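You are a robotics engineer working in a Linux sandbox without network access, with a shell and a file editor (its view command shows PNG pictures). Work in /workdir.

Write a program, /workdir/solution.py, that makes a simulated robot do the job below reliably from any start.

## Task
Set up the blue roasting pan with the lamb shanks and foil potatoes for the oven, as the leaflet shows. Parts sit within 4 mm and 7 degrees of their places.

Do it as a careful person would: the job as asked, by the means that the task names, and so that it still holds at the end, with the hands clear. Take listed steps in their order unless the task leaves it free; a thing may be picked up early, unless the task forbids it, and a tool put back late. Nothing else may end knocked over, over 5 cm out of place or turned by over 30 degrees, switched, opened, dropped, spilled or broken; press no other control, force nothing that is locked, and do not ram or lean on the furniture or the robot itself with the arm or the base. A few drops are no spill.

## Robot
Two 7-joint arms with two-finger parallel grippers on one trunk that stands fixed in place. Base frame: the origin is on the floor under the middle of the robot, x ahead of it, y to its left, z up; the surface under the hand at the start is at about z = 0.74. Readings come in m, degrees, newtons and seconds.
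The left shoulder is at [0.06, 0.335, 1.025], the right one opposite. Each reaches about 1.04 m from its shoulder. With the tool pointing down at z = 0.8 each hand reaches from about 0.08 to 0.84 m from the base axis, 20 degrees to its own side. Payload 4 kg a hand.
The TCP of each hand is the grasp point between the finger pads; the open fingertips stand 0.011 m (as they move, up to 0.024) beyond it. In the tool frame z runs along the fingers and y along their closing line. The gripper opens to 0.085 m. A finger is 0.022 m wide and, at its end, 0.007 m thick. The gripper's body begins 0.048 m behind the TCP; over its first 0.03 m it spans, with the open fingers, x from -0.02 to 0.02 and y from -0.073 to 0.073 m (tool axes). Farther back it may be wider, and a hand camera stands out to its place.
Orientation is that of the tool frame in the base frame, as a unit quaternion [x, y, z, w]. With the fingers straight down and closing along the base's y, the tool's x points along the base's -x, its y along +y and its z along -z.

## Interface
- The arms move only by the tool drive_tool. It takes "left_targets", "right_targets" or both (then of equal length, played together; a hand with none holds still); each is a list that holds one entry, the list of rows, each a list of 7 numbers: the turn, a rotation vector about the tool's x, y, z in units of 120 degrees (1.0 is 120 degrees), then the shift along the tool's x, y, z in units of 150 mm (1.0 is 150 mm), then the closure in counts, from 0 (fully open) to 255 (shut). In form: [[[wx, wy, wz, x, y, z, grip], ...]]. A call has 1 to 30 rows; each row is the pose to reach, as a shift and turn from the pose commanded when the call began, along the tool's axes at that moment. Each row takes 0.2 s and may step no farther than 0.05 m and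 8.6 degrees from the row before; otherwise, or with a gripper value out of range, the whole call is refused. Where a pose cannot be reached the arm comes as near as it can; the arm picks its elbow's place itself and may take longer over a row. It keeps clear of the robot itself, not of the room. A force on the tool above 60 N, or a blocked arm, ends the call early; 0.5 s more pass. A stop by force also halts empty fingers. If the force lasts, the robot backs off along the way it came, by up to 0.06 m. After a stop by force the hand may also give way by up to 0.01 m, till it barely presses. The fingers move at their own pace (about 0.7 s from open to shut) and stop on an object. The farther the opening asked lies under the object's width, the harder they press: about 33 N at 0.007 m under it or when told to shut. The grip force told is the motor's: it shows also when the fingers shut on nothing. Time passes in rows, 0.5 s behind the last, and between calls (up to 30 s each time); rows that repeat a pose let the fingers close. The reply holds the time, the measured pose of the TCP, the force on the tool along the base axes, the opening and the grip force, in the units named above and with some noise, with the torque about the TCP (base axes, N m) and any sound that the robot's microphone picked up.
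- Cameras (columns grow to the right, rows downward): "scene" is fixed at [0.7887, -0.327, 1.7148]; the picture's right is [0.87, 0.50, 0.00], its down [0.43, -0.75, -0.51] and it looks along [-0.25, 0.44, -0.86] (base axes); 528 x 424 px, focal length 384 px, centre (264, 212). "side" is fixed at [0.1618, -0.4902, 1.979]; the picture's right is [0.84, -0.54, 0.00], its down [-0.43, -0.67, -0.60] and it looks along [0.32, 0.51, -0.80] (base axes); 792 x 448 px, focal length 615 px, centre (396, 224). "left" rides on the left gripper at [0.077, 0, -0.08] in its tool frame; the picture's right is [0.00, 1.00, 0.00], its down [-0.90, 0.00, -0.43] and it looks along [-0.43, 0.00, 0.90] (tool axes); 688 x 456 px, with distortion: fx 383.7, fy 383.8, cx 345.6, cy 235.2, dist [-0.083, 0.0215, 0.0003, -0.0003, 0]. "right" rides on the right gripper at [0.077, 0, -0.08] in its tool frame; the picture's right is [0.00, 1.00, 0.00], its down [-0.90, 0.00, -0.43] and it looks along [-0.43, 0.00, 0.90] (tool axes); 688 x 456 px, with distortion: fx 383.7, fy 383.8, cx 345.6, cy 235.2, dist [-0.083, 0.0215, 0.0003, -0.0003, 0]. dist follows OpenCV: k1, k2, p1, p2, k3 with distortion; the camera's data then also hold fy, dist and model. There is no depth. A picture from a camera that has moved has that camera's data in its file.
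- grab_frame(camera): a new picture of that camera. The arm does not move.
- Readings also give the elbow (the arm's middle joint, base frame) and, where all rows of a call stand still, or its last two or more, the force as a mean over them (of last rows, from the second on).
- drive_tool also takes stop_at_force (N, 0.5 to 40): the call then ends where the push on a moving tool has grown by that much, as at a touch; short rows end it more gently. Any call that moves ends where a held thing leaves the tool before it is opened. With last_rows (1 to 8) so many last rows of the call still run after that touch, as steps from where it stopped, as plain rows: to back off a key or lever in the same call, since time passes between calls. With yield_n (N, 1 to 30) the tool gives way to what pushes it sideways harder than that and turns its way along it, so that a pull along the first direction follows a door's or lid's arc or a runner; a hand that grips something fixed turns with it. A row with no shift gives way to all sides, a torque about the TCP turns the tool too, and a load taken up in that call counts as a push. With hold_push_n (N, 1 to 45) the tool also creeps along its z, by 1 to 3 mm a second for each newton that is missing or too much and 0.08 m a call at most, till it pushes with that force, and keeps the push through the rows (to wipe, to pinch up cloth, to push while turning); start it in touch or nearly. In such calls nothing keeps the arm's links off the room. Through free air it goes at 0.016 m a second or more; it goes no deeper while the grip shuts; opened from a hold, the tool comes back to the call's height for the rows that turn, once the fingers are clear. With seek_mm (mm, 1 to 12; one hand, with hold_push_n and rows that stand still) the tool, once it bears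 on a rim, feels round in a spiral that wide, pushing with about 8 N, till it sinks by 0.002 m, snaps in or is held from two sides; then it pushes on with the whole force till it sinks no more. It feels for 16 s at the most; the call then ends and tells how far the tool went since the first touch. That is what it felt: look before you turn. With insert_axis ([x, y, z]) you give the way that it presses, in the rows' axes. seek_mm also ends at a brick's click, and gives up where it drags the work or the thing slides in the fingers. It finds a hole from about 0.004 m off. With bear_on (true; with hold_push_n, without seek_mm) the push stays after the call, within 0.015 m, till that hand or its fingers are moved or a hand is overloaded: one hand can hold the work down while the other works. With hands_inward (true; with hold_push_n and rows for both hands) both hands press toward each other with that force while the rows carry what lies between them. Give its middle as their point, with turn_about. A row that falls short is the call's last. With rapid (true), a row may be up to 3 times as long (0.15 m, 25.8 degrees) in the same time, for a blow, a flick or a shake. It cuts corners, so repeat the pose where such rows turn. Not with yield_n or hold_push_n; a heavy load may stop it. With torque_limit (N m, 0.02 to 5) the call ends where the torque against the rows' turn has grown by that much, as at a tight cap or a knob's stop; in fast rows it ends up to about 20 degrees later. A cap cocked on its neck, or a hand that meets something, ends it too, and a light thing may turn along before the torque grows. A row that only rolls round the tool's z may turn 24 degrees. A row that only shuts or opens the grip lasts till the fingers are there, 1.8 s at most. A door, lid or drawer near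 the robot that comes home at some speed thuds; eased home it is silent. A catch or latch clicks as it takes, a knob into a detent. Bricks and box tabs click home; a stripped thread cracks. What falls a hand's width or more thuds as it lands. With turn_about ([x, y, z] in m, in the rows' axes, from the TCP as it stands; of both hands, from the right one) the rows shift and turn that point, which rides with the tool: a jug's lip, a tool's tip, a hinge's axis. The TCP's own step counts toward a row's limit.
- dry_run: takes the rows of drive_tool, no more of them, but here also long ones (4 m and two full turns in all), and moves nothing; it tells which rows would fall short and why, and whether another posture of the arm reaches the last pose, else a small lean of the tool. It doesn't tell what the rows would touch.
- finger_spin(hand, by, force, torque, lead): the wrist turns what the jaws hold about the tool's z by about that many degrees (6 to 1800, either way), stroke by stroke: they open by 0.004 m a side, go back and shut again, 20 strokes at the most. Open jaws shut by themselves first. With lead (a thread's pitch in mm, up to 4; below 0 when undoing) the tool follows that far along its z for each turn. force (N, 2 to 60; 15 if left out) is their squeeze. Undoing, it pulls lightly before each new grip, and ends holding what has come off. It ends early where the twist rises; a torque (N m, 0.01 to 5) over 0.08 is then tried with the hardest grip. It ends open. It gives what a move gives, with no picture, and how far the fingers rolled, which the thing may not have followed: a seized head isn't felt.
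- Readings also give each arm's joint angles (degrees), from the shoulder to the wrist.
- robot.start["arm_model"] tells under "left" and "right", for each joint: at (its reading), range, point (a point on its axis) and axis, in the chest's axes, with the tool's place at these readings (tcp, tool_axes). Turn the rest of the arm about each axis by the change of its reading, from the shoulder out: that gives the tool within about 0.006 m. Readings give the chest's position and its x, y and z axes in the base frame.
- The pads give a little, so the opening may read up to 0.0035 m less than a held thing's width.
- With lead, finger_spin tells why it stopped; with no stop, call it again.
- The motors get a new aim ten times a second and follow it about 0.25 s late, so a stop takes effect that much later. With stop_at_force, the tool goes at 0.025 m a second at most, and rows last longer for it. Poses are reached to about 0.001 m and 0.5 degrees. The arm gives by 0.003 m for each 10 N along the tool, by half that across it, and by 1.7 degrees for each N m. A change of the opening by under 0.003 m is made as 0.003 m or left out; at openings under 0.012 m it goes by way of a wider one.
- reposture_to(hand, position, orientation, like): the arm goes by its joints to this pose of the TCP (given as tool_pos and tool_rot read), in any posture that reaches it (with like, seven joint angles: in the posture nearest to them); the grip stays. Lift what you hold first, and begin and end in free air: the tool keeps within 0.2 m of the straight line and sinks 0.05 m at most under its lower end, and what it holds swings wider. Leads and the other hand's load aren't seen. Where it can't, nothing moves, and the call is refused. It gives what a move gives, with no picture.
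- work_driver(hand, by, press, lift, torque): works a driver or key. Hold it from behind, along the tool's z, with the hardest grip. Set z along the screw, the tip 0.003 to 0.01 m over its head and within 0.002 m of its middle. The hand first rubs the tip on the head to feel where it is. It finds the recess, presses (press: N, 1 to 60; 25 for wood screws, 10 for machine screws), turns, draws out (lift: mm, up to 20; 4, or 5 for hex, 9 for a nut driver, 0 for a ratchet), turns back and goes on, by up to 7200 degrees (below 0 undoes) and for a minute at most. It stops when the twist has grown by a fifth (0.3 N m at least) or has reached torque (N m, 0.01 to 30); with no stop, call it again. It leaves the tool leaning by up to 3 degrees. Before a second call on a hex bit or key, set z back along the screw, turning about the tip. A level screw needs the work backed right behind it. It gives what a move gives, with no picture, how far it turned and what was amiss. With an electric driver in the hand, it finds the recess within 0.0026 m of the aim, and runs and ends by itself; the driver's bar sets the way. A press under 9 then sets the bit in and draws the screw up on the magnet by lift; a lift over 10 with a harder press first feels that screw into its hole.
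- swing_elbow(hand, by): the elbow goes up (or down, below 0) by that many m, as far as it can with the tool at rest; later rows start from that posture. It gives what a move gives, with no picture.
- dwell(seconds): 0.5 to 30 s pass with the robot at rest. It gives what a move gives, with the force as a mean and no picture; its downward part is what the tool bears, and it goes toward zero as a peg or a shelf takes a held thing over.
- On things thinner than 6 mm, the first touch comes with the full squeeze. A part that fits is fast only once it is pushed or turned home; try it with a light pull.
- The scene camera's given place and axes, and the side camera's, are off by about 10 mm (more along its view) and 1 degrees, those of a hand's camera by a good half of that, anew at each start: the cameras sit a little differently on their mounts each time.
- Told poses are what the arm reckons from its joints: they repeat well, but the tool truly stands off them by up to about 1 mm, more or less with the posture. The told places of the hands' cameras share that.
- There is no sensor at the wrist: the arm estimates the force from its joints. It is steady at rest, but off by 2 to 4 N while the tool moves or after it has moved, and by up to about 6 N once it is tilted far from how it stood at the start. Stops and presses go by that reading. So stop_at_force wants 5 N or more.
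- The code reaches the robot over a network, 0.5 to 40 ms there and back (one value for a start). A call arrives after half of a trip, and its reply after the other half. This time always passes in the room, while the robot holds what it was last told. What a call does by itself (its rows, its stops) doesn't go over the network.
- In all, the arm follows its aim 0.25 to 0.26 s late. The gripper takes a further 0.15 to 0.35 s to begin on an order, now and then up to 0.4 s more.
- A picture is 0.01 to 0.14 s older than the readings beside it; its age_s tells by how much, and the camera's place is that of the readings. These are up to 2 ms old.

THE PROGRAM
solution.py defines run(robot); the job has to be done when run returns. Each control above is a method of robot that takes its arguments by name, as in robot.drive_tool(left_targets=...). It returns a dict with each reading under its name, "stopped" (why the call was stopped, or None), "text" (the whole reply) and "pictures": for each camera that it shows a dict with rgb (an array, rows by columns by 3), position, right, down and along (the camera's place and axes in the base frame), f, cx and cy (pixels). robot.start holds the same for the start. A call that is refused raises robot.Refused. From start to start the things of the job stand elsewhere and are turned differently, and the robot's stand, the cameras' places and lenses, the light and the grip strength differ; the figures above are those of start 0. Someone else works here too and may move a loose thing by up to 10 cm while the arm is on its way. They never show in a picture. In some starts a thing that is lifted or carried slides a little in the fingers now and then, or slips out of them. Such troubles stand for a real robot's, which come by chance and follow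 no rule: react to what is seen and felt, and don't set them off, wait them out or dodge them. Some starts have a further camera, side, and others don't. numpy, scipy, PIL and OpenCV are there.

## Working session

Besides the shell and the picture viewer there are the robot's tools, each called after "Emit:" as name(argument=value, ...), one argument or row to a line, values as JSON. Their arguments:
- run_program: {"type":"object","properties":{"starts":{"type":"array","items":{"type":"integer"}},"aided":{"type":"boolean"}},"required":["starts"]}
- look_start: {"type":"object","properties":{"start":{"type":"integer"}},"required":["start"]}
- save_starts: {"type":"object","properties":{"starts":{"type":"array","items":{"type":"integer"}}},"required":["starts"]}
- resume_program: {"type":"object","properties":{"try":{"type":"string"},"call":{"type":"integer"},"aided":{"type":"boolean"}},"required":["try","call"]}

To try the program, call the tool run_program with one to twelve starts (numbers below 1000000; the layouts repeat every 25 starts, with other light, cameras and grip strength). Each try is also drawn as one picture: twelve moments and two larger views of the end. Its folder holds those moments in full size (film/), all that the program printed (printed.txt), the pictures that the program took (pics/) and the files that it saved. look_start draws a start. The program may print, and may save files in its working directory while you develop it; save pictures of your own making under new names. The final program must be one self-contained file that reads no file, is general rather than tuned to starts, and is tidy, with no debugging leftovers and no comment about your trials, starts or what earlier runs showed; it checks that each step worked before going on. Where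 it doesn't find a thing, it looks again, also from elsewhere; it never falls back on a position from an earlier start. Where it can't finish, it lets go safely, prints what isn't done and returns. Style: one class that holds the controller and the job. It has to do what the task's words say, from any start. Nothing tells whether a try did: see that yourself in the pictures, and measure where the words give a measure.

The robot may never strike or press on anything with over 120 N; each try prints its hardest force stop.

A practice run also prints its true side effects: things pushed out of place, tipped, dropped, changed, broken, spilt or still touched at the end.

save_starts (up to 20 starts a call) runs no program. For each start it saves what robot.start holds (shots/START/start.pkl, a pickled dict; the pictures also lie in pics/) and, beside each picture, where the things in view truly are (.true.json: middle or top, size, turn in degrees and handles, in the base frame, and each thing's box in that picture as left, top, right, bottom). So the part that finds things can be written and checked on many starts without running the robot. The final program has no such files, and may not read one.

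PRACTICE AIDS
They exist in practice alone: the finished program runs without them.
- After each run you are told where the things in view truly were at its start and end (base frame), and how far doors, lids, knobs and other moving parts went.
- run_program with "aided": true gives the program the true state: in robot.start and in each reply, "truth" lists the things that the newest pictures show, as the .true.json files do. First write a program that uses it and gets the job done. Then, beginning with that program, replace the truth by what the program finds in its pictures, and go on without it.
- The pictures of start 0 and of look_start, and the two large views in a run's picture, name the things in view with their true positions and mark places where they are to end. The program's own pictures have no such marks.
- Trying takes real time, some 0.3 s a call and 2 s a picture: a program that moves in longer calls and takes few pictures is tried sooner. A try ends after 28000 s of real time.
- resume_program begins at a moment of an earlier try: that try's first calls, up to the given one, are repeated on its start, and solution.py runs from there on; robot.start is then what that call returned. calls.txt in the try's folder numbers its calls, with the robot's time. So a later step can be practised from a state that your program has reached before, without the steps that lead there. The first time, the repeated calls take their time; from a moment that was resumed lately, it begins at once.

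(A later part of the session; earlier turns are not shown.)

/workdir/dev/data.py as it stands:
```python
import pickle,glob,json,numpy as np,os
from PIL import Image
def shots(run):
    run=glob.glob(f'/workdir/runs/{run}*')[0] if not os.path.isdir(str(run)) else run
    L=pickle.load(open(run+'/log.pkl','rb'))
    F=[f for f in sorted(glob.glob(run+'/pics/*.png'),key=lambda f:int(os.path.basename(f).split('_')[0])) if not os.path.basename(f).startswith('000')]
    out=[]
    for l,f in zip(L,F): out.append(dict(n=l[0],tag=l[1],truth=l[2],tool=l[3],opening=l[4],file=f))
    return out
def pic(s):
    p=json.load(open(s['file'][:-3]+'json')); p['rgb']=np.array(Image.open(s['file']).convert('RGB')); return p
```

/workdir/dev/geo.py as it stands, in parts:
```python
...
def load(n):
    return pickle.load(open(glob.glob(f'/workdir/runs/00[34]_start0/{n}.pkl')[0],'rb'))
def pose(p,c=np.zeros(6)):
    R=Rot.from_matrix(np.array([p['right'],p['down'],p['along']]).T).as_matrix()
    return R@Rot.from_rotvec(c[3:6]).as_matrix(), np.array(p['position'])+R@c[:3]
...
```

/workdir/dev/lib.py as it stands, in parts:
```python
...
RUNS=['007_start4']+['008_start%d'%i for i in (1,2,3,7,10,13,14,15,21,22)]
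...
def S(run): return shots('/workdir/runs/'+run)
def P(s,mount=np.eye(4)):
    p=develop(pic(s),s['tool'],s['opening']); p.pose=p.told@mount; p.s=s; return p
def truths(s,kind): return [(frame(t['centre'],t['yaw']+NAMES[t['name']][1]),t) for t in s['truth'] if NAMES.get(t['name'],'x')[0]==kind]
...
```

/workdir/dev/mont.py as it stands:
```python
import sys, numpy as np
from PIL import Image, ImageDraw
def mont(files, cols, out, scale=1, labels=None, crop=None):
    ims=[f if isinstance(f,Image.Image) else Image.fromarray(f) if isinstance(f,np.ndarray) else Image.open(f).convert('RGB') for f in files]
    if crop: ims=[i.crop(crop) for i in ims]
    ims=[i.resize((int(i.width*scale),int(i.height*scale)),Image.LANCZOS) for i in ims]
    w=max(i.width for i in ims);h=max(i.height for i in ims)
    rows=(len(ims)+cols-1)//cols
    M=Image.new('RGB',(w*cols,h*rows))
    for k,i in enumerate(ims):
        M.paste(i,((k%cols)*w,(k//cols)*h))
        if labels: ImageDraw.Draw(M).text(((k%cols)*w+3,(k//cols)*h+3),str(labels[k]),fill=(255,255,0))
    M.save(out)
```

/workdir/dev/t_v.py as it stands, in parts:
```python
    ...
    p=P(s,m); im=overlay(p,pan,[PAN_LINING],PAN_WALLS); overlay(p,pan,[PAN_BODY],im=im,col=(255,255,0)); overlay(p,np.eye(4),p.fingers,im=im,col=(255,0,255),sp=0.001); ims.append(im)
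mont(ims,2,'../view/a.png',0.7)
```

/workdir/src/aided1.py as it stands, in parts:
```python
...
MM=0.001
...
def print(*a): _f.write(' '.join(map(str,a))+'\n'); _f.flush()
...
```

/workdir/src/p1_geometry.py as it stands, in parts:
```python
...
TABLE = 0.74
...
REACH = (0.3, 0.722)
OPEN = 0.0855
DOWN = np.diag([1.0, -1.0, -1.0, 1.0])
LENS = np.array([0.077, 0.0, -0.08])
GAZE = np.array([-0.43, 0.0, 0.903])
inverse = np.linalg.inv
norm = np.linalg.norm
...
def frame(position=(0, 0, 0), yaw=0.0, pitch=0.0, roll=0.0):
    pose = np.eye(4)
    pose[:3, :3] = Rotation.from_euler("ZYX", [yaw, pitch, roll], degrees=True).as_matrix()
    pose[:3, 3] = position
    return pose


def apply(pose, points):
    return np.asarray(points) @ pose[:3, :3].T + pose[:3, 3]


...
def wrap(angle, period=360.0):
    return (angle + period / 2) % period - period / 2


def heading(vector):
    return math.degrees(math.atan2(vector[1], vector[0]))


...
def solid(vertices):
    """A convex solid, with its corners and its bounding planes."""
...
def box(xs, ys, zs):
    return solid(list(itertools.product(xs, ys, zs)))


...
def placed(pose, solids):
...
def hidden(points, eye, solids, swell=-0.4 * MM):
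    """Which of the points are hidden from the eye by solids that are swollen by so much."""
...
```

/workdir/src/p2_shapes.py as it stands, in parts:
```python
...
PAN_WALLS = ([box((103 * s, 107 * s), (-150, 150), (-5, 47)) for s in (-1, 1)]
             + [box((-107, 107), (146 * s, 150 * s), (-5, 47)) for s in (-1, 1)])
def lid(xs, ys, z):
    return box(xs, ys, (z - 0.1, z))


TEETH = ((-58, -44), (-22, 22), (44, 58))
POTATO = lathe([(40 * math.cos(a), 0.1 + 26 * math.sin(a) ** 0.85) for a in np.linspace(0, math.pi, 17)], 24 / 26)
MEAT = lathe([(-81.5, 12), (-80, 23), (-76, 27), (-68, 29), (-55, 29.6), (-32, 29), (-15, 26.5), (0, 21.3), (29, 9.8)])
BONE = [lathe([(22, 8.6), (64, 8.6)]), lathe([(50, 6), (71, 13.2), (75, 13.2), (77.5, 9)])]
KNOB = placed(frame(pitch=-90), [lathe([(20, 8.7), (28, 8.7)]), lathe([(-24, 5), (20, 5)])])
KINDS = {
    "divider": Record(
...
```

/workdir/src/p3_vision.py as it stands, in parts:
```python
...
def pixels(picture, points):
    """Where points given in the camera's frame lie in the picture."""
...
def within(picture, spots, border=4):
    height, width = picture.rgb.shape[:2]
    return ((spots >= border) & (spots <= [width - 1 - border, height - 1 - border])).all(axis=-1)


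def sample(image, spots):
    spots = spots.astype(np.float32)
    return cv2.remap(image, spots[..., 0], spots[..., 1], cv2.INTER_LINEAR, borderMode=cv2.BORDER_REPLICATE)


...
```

View /workdir/view/b.png

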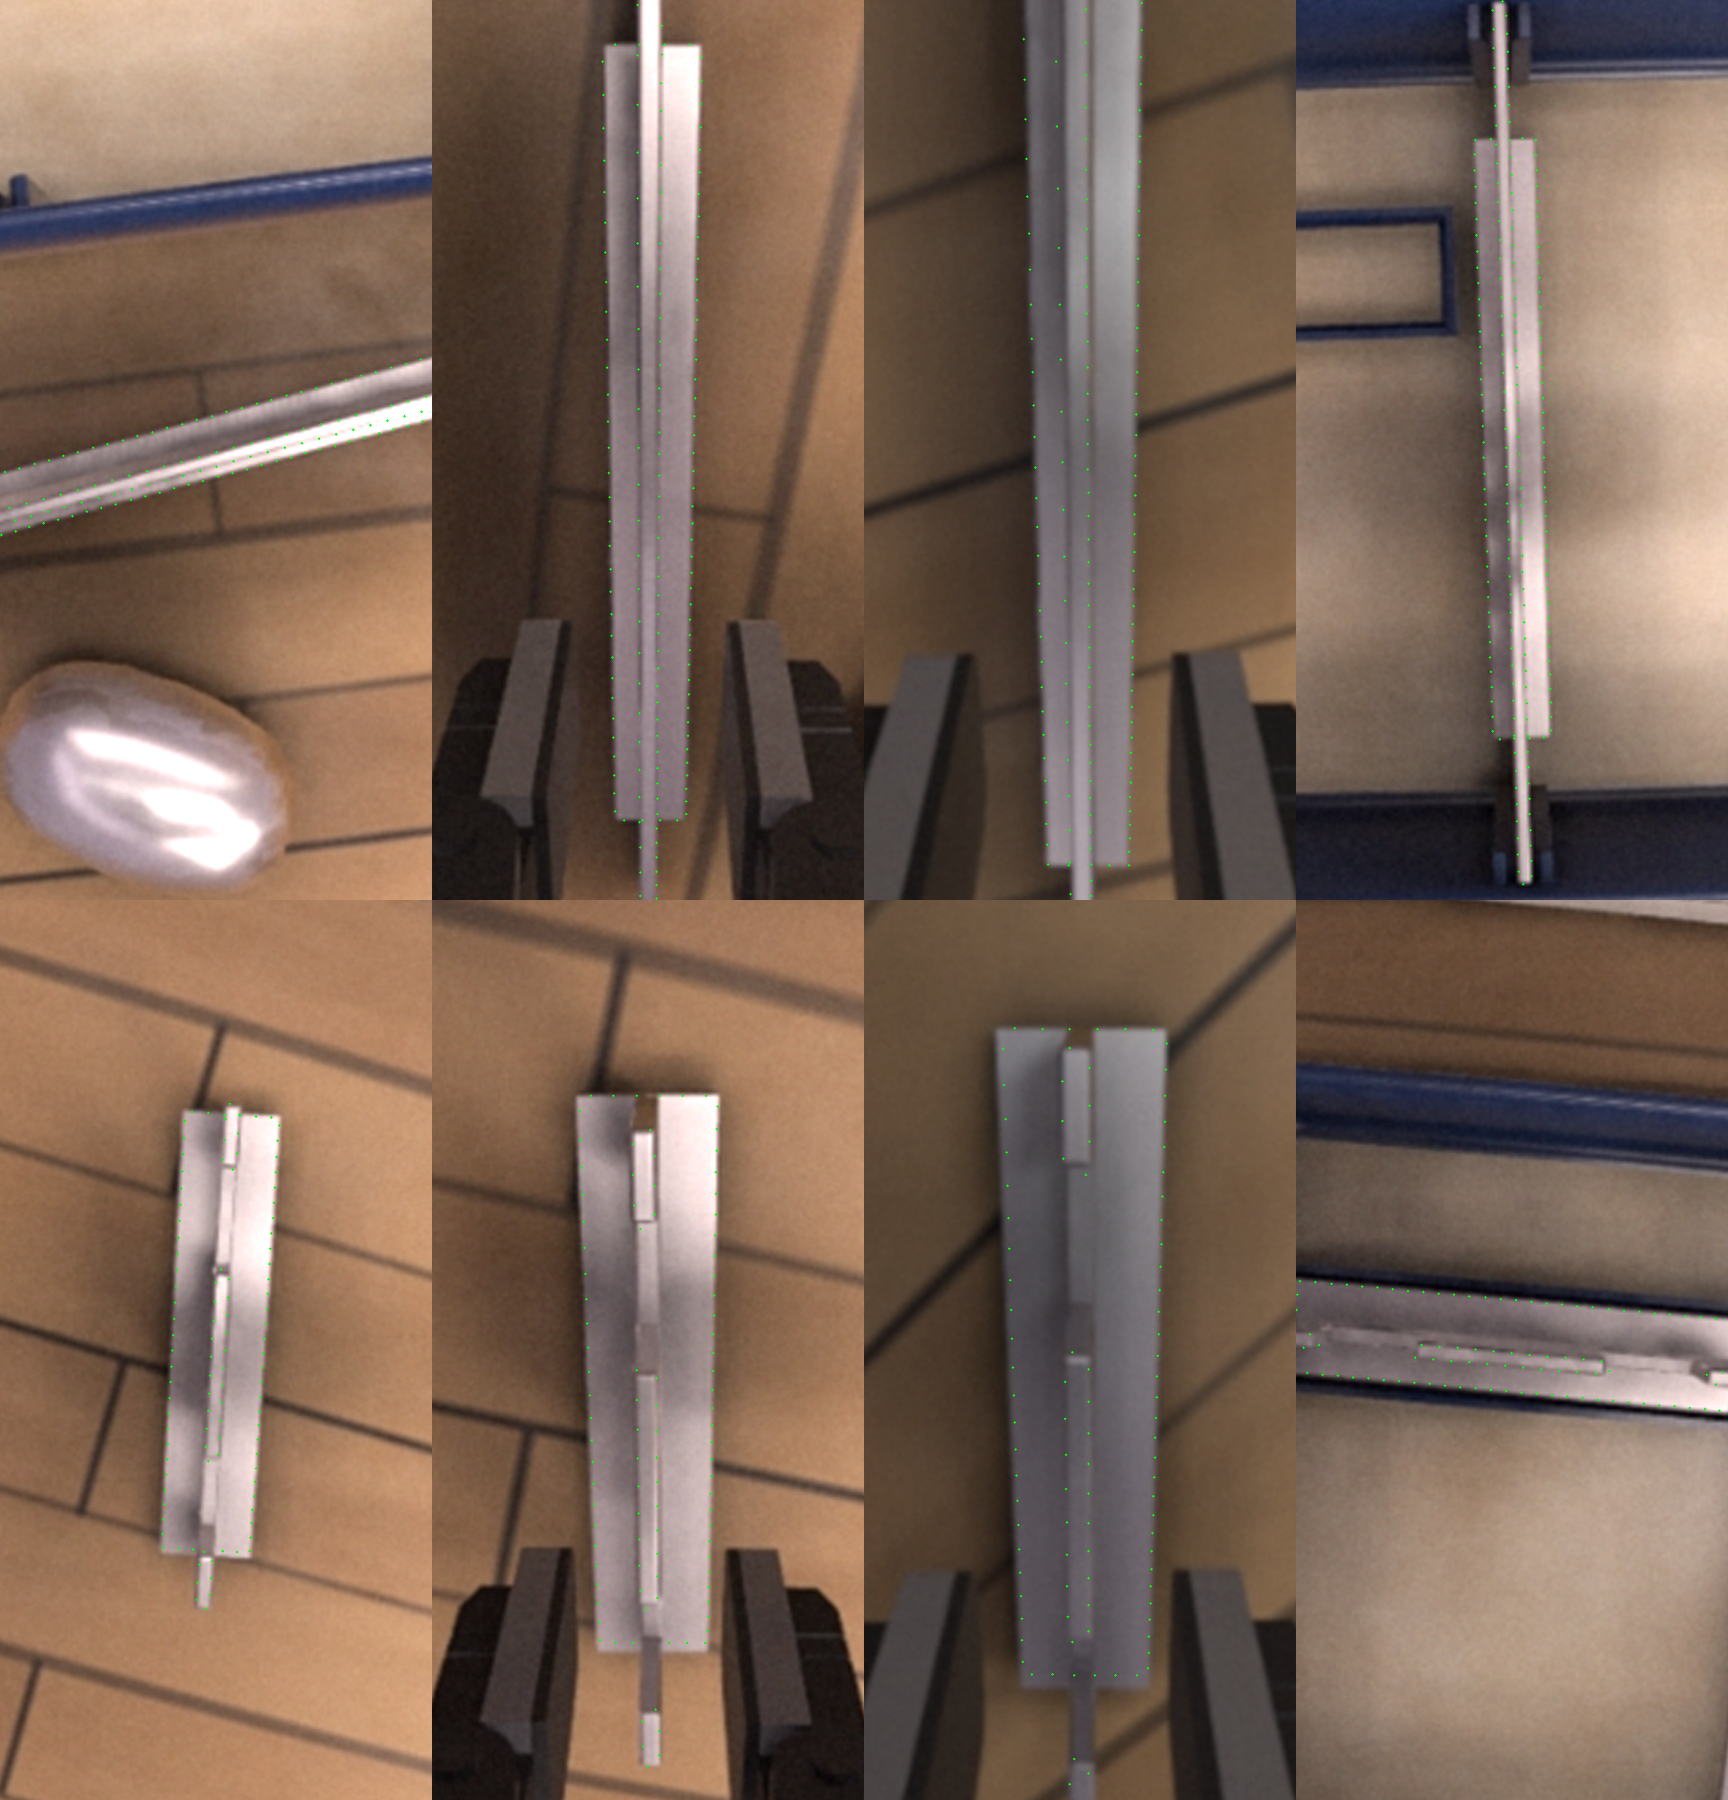

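View /workdir/view/a.png

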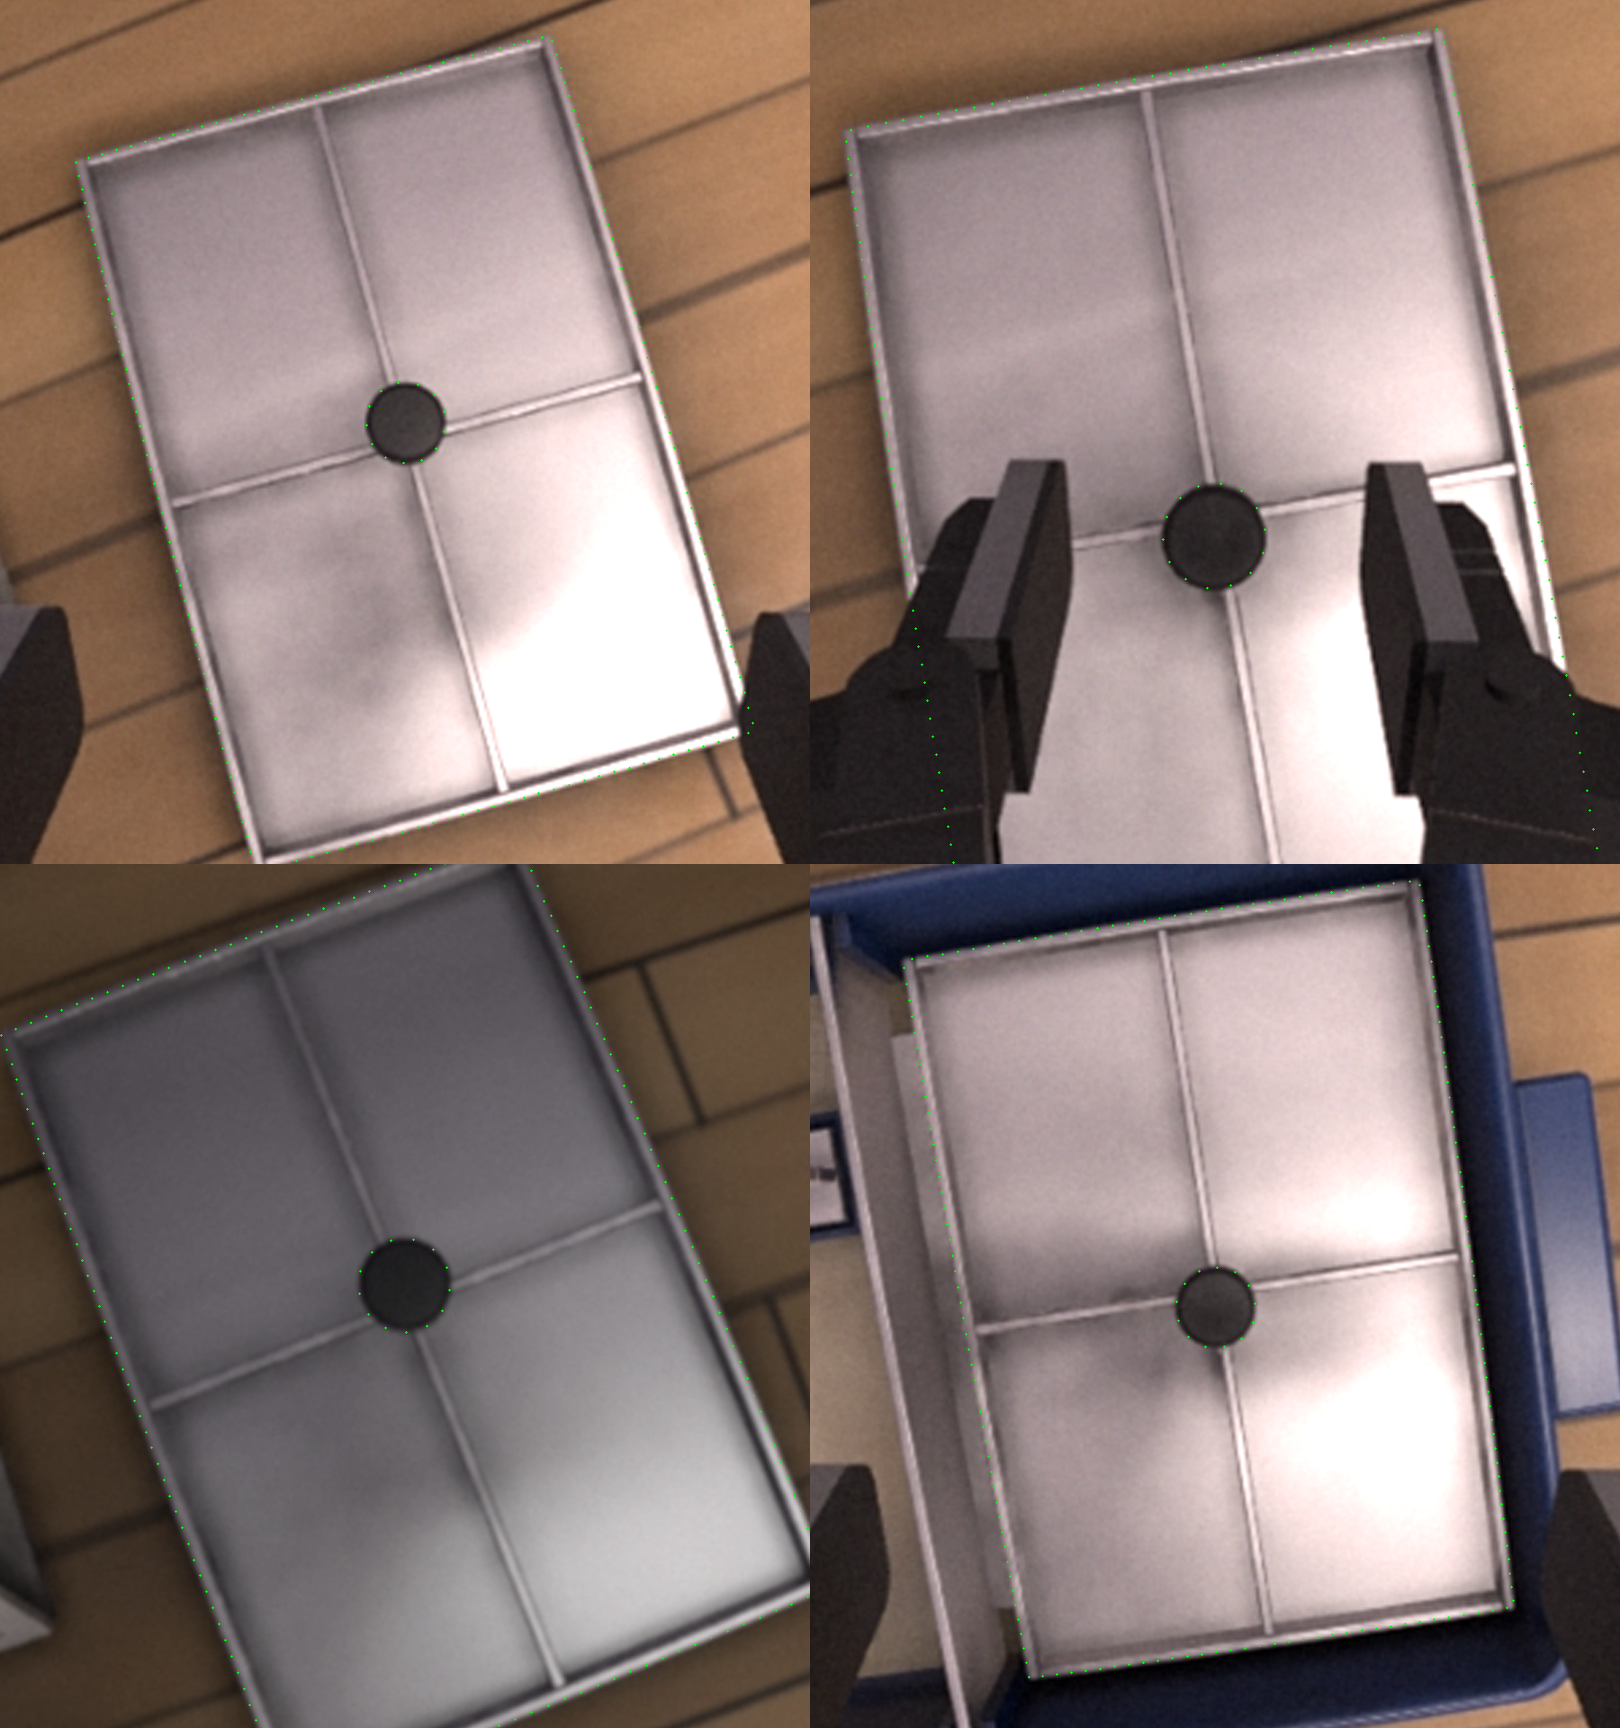

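```bash
cd /workdir/dev; cat > t_col.py <<'E'
from lib import *
cal=pickle.load(open('cal.pkl','rb'))
def feat(rgb):
    L=np.log(rgb+10); return np.stack([L.mean(-1),L[...,0]-L[...,2],L[...,1]-(L[...,0]+L[...,2])/2],-1)
rng=np.random.default_rng(0)
def U(n,*r): return np.c_[[rng.uniform(a,b,n) for a,b in r]].T*MM
for run in RUNS:
    m,pan,_=cal[run]; C={}
    def add(k,p,X):
        sp=pixels(p,apply(inverse(p.pose),X)); ok=within(p,sp)&~hidden(X,p.pose[:3,3],p.fingers,0.003)
        if ok.any(): C.setdefault(k,[]).append(feat(sample(p.rgb,sp[ok][None])[0]))
    for s in S(run):
        if s['tag']!='survey': continue
        p=P(s,m)
        add('wood',p,U(400,(330,560),(0,600),(740,740)))
        add('floor',p,apply(pan,U(50,(-60,60),(-100,0),(0,0))))
        add('blue',p,apply(pan,U(50,(-30,30),(-165,-152),(42,42))))
        add('red',p,apply(pan,U(50,(-30,30),(190,205),(5,5))))
        add('wall',p,apply(pan,U(50,(-200,100),(420,420),(10,50))))
        add('paper',p,apply(pan,U(50,(175,180),(0,150),(20,20))))
        for T,t in truths(s,'potato'): add('potato',p,apply(T,U(50,(-25,25),(-14,14),(10,10))))
        for T,t in truths(s,'rack'): add('rack',p,apply(T,U(50,(-80,80),(-50,50),(-22,-22))))
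        for T,t in truths(s,'shank'): add('meat',p,apply(T,U(50,(-70,0),(-16,16),(0,0)))); add('bone',p,apply(T,U(50,(40,70),(-4,4),(0,0))))
    w=np.median(np.vstack(C['wood']),0); print(run,'wood',w)
    print('   '+' '.join(k+'['+'|'.join('%.2f,%.2f'%tuple(q) for q in np.percentile(np.vstack(v)-w,[12,88],axis=0).T).replace('0.','.')+']' for k,v in C.items())) if run[-1] in '4352' else 0
E
python3 t_col.py
```

```text
007_start4 wood [ 4.84  0.4  -0.01]
   wood[-.30,.22|-.09,.04|-.02,.02] floor[.22,.37|-.28,-.22|-.01,.01] blue[-.45,-.17|-.99,-.80|-.12,-.11] red[-.99,-.66|.12,.40|-.44,-.27] potato[.34,.74|-.47,-.41|-.07,.01] meat[-.97,-.50|-.15,.12|-.18,-.12] bone[-.09,.06|-.12,-.06|.01,.02] wall[-.32,-.06|-.47,-.45|-.08,-.07] paper[-.39,.32|-.55,-.38|-.04,-.02] rack[.01,.33|-.46,-.45|-.07,-.06]
008_start1 wood [ 4.77  0.58 -0.02]
008_start2 wood [ 4.59  0.32 -0.01]
   wood[-.22,.22|-.08,.04|-.02,.01] floor[.32,.49|-.25,-.18|.00,.01] blue[-.44,-.24|-.97,-.86|-.13,-.11] red[-.86,-.43|.01,.53|-.47,-.25] potato[.26,.88|-.46,-.37|-.07,-.01] rack[.26,.62|-.45,-.42|-.06,-.05] meat[-.89,-.34|-.14,.29|-.19,-.12] wall[-.20,-.05|-.47,-.45|-.09,-.08] bone[.04,.21|-.12,-.06|.01,.02] paper[-.33,.34|-.54,-.37|-.04,-.02]
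008_start3 wood [ 4.76  0.52 -0.01]
   wood[-.22,.20|-.11,.04|-.02,.01] floor[.36,.49|-.26,-.20|-.00,.01] blue[-.54,-.15|-.94,-.74|-.12,-.09] red[-.63,-.43|.11,.48|-.44,-.14] wall[-.26,-.02|-.46,-.44|-.08,-.07] potato[.34,.81|-.52,-.43|-.07,.01] rack[-.03,.42|-.44,-.42|-.06,-.05] meat[-.87,-.43|-.07,.23|-.18,-.13] bone[.04,.21|-.11,-.05|.01,.02] paper[-.17,.47|-.52,-.36|-.04,-.02]
008_start7 wood [4.6  0.42 0.  ]
008_start10 wood [ 4.71  0.48 -0.02]
008_start13 wood [4.52 0.46 0.02]
   wood[-.18,.23|-.08,.06|-.02,.01] floor[.23,.35|-.27,-.21|-.01,.00] blue[-.57,-.21|-.95,-.74|-.12,-.08] red[-.69,-.38|-.09,-.01|-.03,-.01] potato[.42,.86|-.50,-.43|-.08,-.03] meat[-.91,-.46|-.20,.16|-.18,-.11] bone[-.10,.09|-.14,-.07|-.00,.01] wall[-.53,-.21|-.51,-.47|-.10,-.08] paper[.02,.38|-.44,-.39|-.03,-.03] rack[-.12,.31|-.48,-.47|-.07,-.06]
008_start14 wood [4.82 0.44 0.04]
   wood[-.26,.16|-.05,.03|-.02,.01] floor[.09,.24|-.25,-.19|-.01,.01] blue[-.78,-.27|-1.09,-.79|-.13,-.11] red[-1.06,-.68|-.49,.50|-.47,-.24] potato[.19,.68|-.51,-.44|-.09,-.03] meat[-1.03,-.59|-.12,.28|-.20,-.14] bone[-.13,.16|-.15,-.04|-.00,.01] wall[-.43,-.27|-.46,-.43|-.09,-.07] rack[-.23,.28|-.48,-.46|-.08,-.07] paper[-.47,.14|-.50,-.34|-.04,-.02]
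008_start15 wood [4.7  0.47 0.01]
   wood[-.28,.12|-.07,.03|-.02,.01] floor[.30,.40|-.30,-.24|-.01,.00] blue[-.49,-.28|-1.08,-.90|-.13,-.12] red[-1.00,-.74|.00,.38|-.43,-.31] potato[.19,.71|-.50,-.46|-.07,-.03] rack[-.17,.37|-.50,-.48|-.08,-.06] meat[-.82,-.45|-.12,.25|-.19,-.14] bone[.08,.19|-.15,-.09|-.00,.01] wall[-.23,.09|-.52,-.50|-.09,-.08] paper[-.38,.35|-.60,-.40|-.06,-.03]
008_start21 wood [4.58 0.43 0.01]
008_start22 wood [ 4.88  0.47 -0.01]
   wood[-.15,.12|-.06,.04|-.02,.01] floor[.19,.41|-.26,-.20|-.01,-.00] blue[-.64,-.05|-1.01,-.70|-.14,-.12] red[-.99,-.54|-1.12,.42|-.42,-.03] potato[.19,.69|-.47,-.43|-.08,.00] meat[-.85,-.47|-.13,.22|-.19,-.12] wall[-.34,-.16|-.46,-.44|-.09,-.08] bone[-.04,.15|-.13,-.06|.00,.01] rack[-.03,.29|-.44,-.42|-.08,-.06] paper[-.24,.36|-.50,-.37|-.05,-.03]
```

```bash
cd /workdir; cat > src/p4_maps.py <<'E'


# ---------------------------------------------------------------- colour maps

def tones(rgb):
    """Lightness, warmth and greenness, as logarithms so that light and colour cast only shift them."""
    red, green, blue = np.moveaxis(np.log(rgb + 10), -1, 0)
    return np.stack([(red + green + blue) / 3, red - blue, green - (red + blue) / 2], axis=-1)


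def ramp(values, none, full):
    return np.clip((values - none) / (full - none), 0, 1)


def likeness(colour, tone):
    """How much tones, taken relative to the wooden top, are of the named colour (0 to 1)."""
    light, warm, green = np.moveaxis(tone, -1, 0)
    if colour == "blue":
        return ramp(warm, -0.58, -0.72)
    if colour == "grey":
        return ramp(warm, -0.28, -0.39) * ramp(warm, -0.72, -0.6) * ramp(light, -1.0, -0.7)
    if colour == "meat":
        return ramp(green, -0.06, -0.11) * ramp(green, -0.27, -0.21) * ramp(warm, -0.36, -0.24) * ramp(light, -0.15, -0.35)
    if colour == "red":
        return ramp(green, -0.2, -0.26) * ramp(warm, -0.3, -0.1)
    return ramp(warm, -0.22, -0.14) * ramp(np.abs(green), 0.08, 0.05)


def tones_at(picture, points, blockers=()):
    """The tones at points of the room, NaN where the picture does not show them."""
    spots = pixels(picture, apply(inverse(picture.pose), points))
    shown = np.flatnonzero(within(picture, spots))
    eye = picture.pose[:3, 3]
    shown = shown[~hidden(points[shown], eye, picture.fingers, 3 * MM) & ~hidden(points[shown], eye, blockers)]
    result = np.full((len(points), 3), np.nan, np.float32)
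    columns, rows = spots[shown].round().astype(int).T
    result[shown] = tones(picture.rgb[rows, columns])
    return result


def known_mean(values, axis=None, least=0.0):
    """The mean of the values that are not NaN; NaN where no more than the share `least` of them is known."""
    known = np.isfinite(values)
    mean = np.where(known, values, 0).sum(axis=axis) / np.maximum(known.sum(axis=axis), 1)
    return np.where(known.mean(axis=axis) > least, mean, np.nan)


def colour_map(pictures, wood, colour, area, height, blockers=()):
    """A plan of a level area (x from, x to, y from, y to): how much each cell is of a colour."""
    xs, ys = np.arange(area[0], area[1], CELL), np.arange(area[2], area[3], CELL)
    points = np.stack(np.broadcast_arrays(xs[:, None], ys, height), axis=-1).reshape(-1, 3)
    views = [likeness(colour, tones_at(picture, points, blockers) - wood) for picture in pictures]
    return Record(xs=xs, ys=ys, height=height, cells=known_mean(np.array(views), axis=0).reshape(len(xs), len(ys)))


def best_matches(plan, stencil, count):
    """The poses at which the plan is most nearly filled inside a stencil and empty round it, with their scores."""
    cells = np.pad(plan.cells.astype(np.float32), 100, constant_values=np.nan)
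    step = 2
    filled = np.nan_to_num(cells) > 0.5
    reach = int(norm(stencil[0], axis=1).min() / CELL) + 2
    near = cv2.dilate(filled.astype(np.uint8), np.ones((2 * reach + 1,) * 2, np.uint8))[100:-100:step, 100:-100:step]
    places = np.argwhere(near) * step
    if not len(places):
        return []
    index = (places + 100) @ [cells.shape[1], 1]
    yaws = np.arange(0, 180 if stencil.twofold else 360, 5)
    scores = np.zeros((len(yaws), len(places)))
    for row, yaw in zip(scores, yaws):
        for weight, points in stencil.zones:
            offsets = (points @ frame(yaw=yaw)[:2, :2].T / CELL).round().astype(int) @ [cells.shape[1], 1]
            row += weight * np.nan_to_num(known_mean(cells.ravel()[index[:, None] + offsets], 1, 0.4), nan=0.4)
    best, scores, found = scores.argmax(axis=0), scores.max(axis=0), []
    while len(found) < count and scores.max() > 0.3:
        k = scores.argmax()
        found.append((frame([plan.xs[places[k, 0]], plan.ys[places[k, 1]], plan.height], yaws[best[k]]), scores[k]))
        scores[norm(places - places[k], axis=1) * CELL < 0.035] = 0
    return found
E
python3 - <<'E'
s=open('/workdir/src/p4_maps.py').read()
s=s.replace("norm(stencil[0], axis=1)","norm(stencil.zones[0][1], axis=1)")
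open('/workdir/src/p4_maps.py','w').write(s)
s=open('/workdir/src/p1_geometry.py').read()
s=s.replace("OPEN = 0.0855\n","OPEN = 0.0855\nCELL = 2 * MM\n")
open('/workdir/src/p1_geometry.py','w').write(s)
s=open('/workdir/src/p2_shapes.py').read()
a=s.index("KINDS = {")
s=s[:a]+'''

def spread_over(xs, ys):
    return np.array(list(itertools.product(xs, ys)), float) * MM


def bar_stencil(half_x, half_y, margin):
    """Points within a rectangle, beside it and beyond its ends."""
    xs, ys = np.linspace(3 - half_x, half_x - 3, 13), np.linspace(2.5 - half_y, half_y - 2.5, 5)
    return Record(twofold=True, zones=[(1, spread_over(xs, ys)),
                                       (-0.5, spread_over(xs, [-half_y - margin, half_y + margin])),
                                       (-0.5, spread_over([-half_x - margin, half_x + margin], ys))])


def round_stencil(profile, margin, twofold):
    """Points within an outline that is given by (x, half width) pairs, and round it."""
    xs = np.linspace(profile[0][0], profile[-1][0], 13)
    halves = np.interp(xs, *zip(*profile))
    inside = [(x, half * share) for x, half in zip(xs, halves) for share in (-1, -0.5, 0, 0.5, 1)]
    around = [(x, side * (half + margin)) for x, half in zip(xs, halves) for side in (-1, 1)]
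    around += [(x, y) for x in (xs[0] - margin, xs[-1] + margin) for y in (-12, -6, 0, 6, 12)]
    return Record(twofold=twofold, zones=[(1, np.array(inside) * MM), (-1, np.array(around) * MM)])


def ring_of(half_x, half_y):
    along = np.linspace(-0.9, 0.9, 9)
    return np.vstack([spread_over(along * half_x, [-half_y, half_y]), spread_over([-half_x, half_x], along * half_y)])


PAN_STENCIL = Record(twofold=True, zones=[(1, ring_of(104, 147)), (-0.5, ring_of(80, 122)), (-0.5, ring_of(128, 175))])
KINDS = {
    "divider": Record(
        solids=[box((-101, 101), (-1.3, 1.3), (-22, 22)), box((-80, 80), (-8, 8), (-22, -20))],
        edges=[lid((-101, 101), (-1.2, 1.2), 22), lid((-80, 80), (-8, 8), -20)],
        height=22 * MM, colour="grey", level=2 * MM, stencil=bar_stencil(80, 8, 5)),
    "rest": Record(
        solids=[box((-58, 58), (-12, 12), (-21, -16)), box((-58, 58), (-1.5, 1.5), (-21, -3))]
        + [box(xs, (-1.5, 1.5), (-3, 21)) for xs in TEETH],
        edges=[lid((-58, 58), (-12.1, 12.1), -16)] + [lid(xs, (-1.3, 1.3), 21) for xs in TEETH],
        height=21 * MM, colour="grey", level=5 * MM, stencil=bar_stencil(58, 12, 5)),
    "rack": Record(
        solids=[box((-97, 97), (-67, 67), (-28, -16))] + KNOB, edges=[lid((-97, 97), (-67, 67), -16), KNOB[0]],
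        height=28 * MM, colour="grey", level=12 * MM, stencil=bar_stencil(95, 65, 8)),
    "shank": Record(
        solids=[MEAT] + BONE, edges=[MEAT] + BONE, height=29 * MM, colour="meat", level=33 * MM,
        stencil=round_stencil([(-75, 20), (-32, 24), (0, 17), (24, 7)], 12, False)),
    "potato": Record(
        solids=[POTATO], edges=[POTATO], height=24 * MM, colour="grey", level=30 * MM,
        stencil=round_stencil([(-31, 5), (-22, 14), (0, 18), (22, 14), (31, 5)], 11, True)),
}
'''
open('/workdir/src/p2_shapes.py','w').write(s)
E
cd dev; cat > t_det.py <<'E'
from lib import *
cal=pickle.load(open('cal.pkl','rb'))
for run in RUNS:
    m,pan,true=cal[run]; sh=S(run)[:9]; t0=time.time()
    raw=[P(s) for s in sh[:5]]
    g=np.c_[spread_over(range(330,600,10),range(0,600,10)),np.full(27*60,TABLE)]
    wood=np.nanmedian(np.vstack([tones_at(p,g) for p in raw]),0)
    b=best_matches(colour_map(raw,wood,'blue',(.45,.95,.1,.7),0.78),PAN_STENCIL,2)
    print(run,'pan',[((T-true)[:2,3]*1000,wrap(heading(T[:3,0]),180),round(s,2)) for T,s in b],round(time.time()-t0,1))
    pics=[P(s,m) for s in sh]; py=pan[1,3]; px=pan[0,3]
    block=placed(pan,PAN_WALLS+[box((-500,500),(418,600),(-10,500)),solid([(x,y,z) for y in (-200,380) for x,z in ((158,-5),(300,260),(340,-5))])])
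    for k,n in (('divider',1),('rest',1),('rack',1),('shank',2),('potato',4)):
        K=KINDS[k]; t0=time.time()
        pl=colour_map(pics,wood,K.colour,(.24,1.06,-.25,py+.43),TABLE+K.level,block); t1=time.time()
        b=best_matches(pl,K.stencil,n+1); TT=[T for s in sh for T,t in truths(s,k)]; o=[]
        for T,s in b:
            G=min(TT,key=lambda G:norm((G-T)[:2,3])); o.append('%.2f(%.0f,%.0f)'%(s,norm((G-T)[:2,3])*1000,wrap(heading(T[:3,0])-heading(G[:3,0]),180 if K.stencil.twofold else 360)))
        print('   ',k,*o,'| %.1f %.1f'%(t1-t0,time.time()-t1))
E
python3 t_det.py
```

```text
Traceback (most recent call last):
  File "/workdir/dev/t_det.py", line 8, in <module>
    b=best_matches(colour_map(raw,wood,'blue',(.45,.95,.1,.7),0.78),PAN_STENCIL,2)
  File "/workdir/src/p4_maps.py", line 72, in best_matches
    row += weight * np.nan_to_num(known_mean(cells.ravel()[index[:, None] + offsets], 1, 0.4), nan=0.4)
                                             ~~~~~~~~~~~~~^^^^^^^^^^^^^^^^^^^^^^^^^^
IndexError: index 225581 is out of bounds for axis 0 with size 225000
```

```bash
cd /workdir; python3 - <<'E'
s=open('/workdir/src/p4_maps.py').read()
a=s.index("    cells = np.pad"); b=s.index("    if not len(places)")
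s=s[:a]+'''    border = 120
    cells = np.pad(plan.cells, border, constant_values=np.nan)
    width = 2 * int(norm(stencil.zones[0][1], axis=1).min() / CELL) + 1
    near = cv2.dilate((plan.cells > 0.5).astype(np.uint8), np.ones((width, width), np.uint8))
    places = 2 * np.argwhere(near[::2, ::2])
'''+s[b:]
s=s.replace("(places + 100)","(places + border)")
open('/workdir/src/p4_maps.py','w').write(s)
E
cd dev; python3 t_det.py
```

```text
007_start4 pan [(array([-2., -5.]), 0.0, np.float64(0.92)), (array([238., -49.]), -90.0, np.float64(0.54))] 0.8
    divider 0.76(468,-89) 0.74(2,1) | 1.1 0.1
    rest 0.84(4,2) 0.71(256,-83) | 1.1 0.1
    rack 0.89(5,-3) 0.58(43,-88) | 1.1 0.1
    shank 0.85(5,1) 0.83(4,-2) 0.73(47,-164) | 0.9 0.0
    potato 0.96(1,4) 0.95(0,-5) 0.93(1,2) 0.86(3,2) 0.66(145,-38) | 0.9 0.1
008_start1 pan [(array([0., 1.]), 0.0, np.float64(0.9)), (array([196.,   1.]), 0.0, np.float64(0.58))] 0.5
    divider 0.72(419,-82) 0.68(711,-82) | 1.1 0.1
    rest 0.88(2,3) 0.66(563,3) | 1.1 0.1
    rack 0.89(6,-2) 0.61(31,3) | 1.1 0.1
    shank 0.94(1,2) 0.84(3,-6) 0.73(52,-168) | 1.1 0.0
    potato 0.95(1,2) 0.95(2,2) 0.93(1,-1) 0.90(3,-4) 0.76(277,-1) | 1.1 0.1
008_start2 pan [(array([ 6., -7.]), 0.0, np.float64(0.92)), (array([250., -51.]), 85.0, np.float64(0.53))] 0.7
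    divider 0.76(405,-17) 0.69(557,-17) | 1.1 0.1
    rest 0.73(411,-2) 0.73(134,-2) | 1.1 0.1
    rack 0.99(2,1) 0.64(297,-69) | 1.1 0.1
    shank 0.93(7,1) 0.90(1,-1) 0.72(57,159) | 1.0 0.0
    potato 0.94(1,-2) 0.91(2,3) 0.88(1,-1) 0.87(1,-1) 0.72(529,-82) | 1.0 0.1
008_start3 pan [(array([2., 5.]), 0.0, np.float64(0.62)), (array([250.,  33.]), -90.0, np.float64(0.5))] 0.7
    divider 0.73(475,82) 0.65(574,-23) | 1.0 0.1
    rest 0.78(3,2) 0.64(733,-88) | 1.0 0.1
    rack 0.94(3,2) 0.60(280,77) | 0.9 0.1
    shank 0.97(0,-4) 0.88(7,1) 0.77(57,161) | 1.0 0.0
    potato 0.92(1,-9) 0.92(2,4) 0.91(1,-3) 0.91(3,4) 0.69(246,4) | 1.0 0.1
008_start7 pan [(array([-2., -7.]), 0.0, np.float64(0.89)), (array([246.,  25.]), 85.0, np.float64(0.54))] 0.6
    divider 0.74(526,-20) 0.64(448,70) | 1.1 0.1
    rest 0.81(1,-1) 0.66(270,-16) | 1.0 0.1
    rack 0.91(4,2) 0.58(40,-88) | 1.0 0.1
    shank 0.98(3,-1) 0.80(7,3) 0.73(52,-161) | 1.1 0.0
    potato 0.95(1,3) 0.93(3,5) 0.91(4,4) 0.85(1,-2) 0.73(603,63) | 1.0 0.1
008_start10 pan [(array([ 6., -5.]), 0.0, np.float64(0.95)), (array([250., -33.]), -85.0, np.float64(0.54))] 0.6
    divider 0.77(434,-3) 0.61(478,-33) | 1.1 0.1
    rest 0.86(1,2) 0.77(368,42) | 1.1 0.1
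    rack 0.84(6,-2) 0.58(32,-2) | 1.1 0.1
    shank 0.85(6,3) 0.81(6,1) 0.69(46,-164) | 0.9 0.0
    potato 0.95(1,0) 0.95(1,2) 0.94(2,0) 0.88(3,-1) 0.68(162,70) | 0.9 0.1
008_start13 pan [(array([10.,  9.]), 0.0, np.float64(0.83)), (array([254.,   9.]), 85.0, np.float64(0.54))] 0.5
    divider 0.71(632,-67) 0.69(757,18) | 0.9 0.1
    rest 0.94(3,-1) 0.65(898,-21) | 0.9 0.1
    rack 0.91(4,3) 0.73(43,-87) | 0.9 0.1
    shank 0.93(9,3) 0.84(6,0) 0.73(55,163) | 0.8 0.0
    potato 0.99(3,2) 0.91(2,3) 0.91(3,-2) 0.87(2,13) 0.69(113,77) | 0.8 0.1
008_start14 pan [(array([4., 5.]), 0.0, np.float64(0.92)), (array([200.,  21.]), 0.0, np.float64(0.56))] 0.5
    divider 0.70(493,43) 0.63(1,-2) | 1.2 0.1
    rest 0.81(2,-2) 0.65(774,73) | 1.1 0.1
    rack 0.96(4,1) 0.55(43,-89) | 1.1 0.1
    shank 0.93(4,1) 0.92(2,-5) 0.76(63,-169) | 1.0 0.0
    potato 0.97(2,-1) 0.95(1,-6) 0.94(2,-8) 0.93(2,-7) 0.75(591,34) | 1.0 0.1
008_start15 pan [(array([10.,  7.]), 0.0, np.float64(0.86)), (array([254.,  -5.]), -85.0, np.float64(0.55))] 0.5
    divider 0.80(701,28) 0.78(321,13) | 0.9 0.1
    rest 0.91(1,-2) 0.79(918,-82) | 0.9 0.1
    rack 0.92(3,2) 0.73(341,-68) | 1.0 0.2
    shank 0.94(4,-1) 0.82(6,3) 0.75(50,-161) | 1.1 0.0
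    potato 0.95(2,2) 0.93(2,-5) 0.93(1,0) 0.92(3,2) 0.75(334,47) | 1.1 0.1
008_start21 pan [(array([-6., -5.]), 0.0, np.float64(0.93)), (array([242.,  39.]), -90.0, np.float64(0.51))] 0.7
    divider 0.77(491,36) 0.69(518,1) | 1.2 0.1
    rest 0.84(2,1) 0.75(344,76) | 1.1 0.1
    rack 0.86(5,2) 0.57(273,-58) | 1.0 0.1
    shank 0.90(4,-7) 0.83(5,3) 0.77(47,158) | 0.9 0.0
    potato 0.96(1,1) 0.94(3,-4) 0.92(2,10) 0.90(2,-6) 0.70(128,-64) | 0.9 0.1
008_start22 pan [(array([-4., -5.]), 0.0, np.float64(0.74)), (array([200.,  11.]), 0.0, np.float64(0.5))] 0.4
    divider 0.70(399,19) 0.68(468,-61) | 1.1 0.1
    rest 0.84(1,-1) 0.66(1036,-1) | 1.1 0.2
    rack 0.93(5,-2) 0.63(315,-12) | 1.2 0.2
    shank 0.96(3,1) 0.94(7,-4) 0.76(54,-159) | 1.0 0.0
    potato 0.93(0,1) 0.92(4,-2) 0.91(2,-1) 0.90(4,-1) 0.78(441,-86) | 1.2 0.2
```

```bash
cd /workdir/dev; cat > t_map.py <<'E'
from lib import *
cal=pickle.load(open('cal.pkl','rb')); ims=[]
for run in RUNS[1:7]:
    m,pan,true=cal[run]; sh=S(run)[:9]
    pics=[P(s,m) for s in sh]; py=pan[1,3]; px=pan[0,3]
    g=np.c_[spread_over(range(330,600,10),range(0,600,10)),np.full(27*60,TABLE)]
    wood=np.nanmedian(np.vstack([tones_at(p,g) for p in pics[:5]]),0)
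    block=placed(pan,PAN_WALLS+[box((-500,500),(418,600),(-10,500)),solid([(x,y,z) for y in (-200,380) for x,z in ((158,-5),(300,260),(340,-5))])])
    pl=colour_map(pics,wood,'grey',(.2,1.06,-.3,.9),TABLE+.002,block).cells[::-1,::-1]
    im=np.repeat((np.nan_to_num(pl)*255).astype(np.uint8)[...,None],3,2); im[np.isnan(pl)]=(0,0,120); ims.append(im)
mont(ims,3,'../view/a.png',1.05)
E
python3 t_map.py
```

```text
(no output)
```

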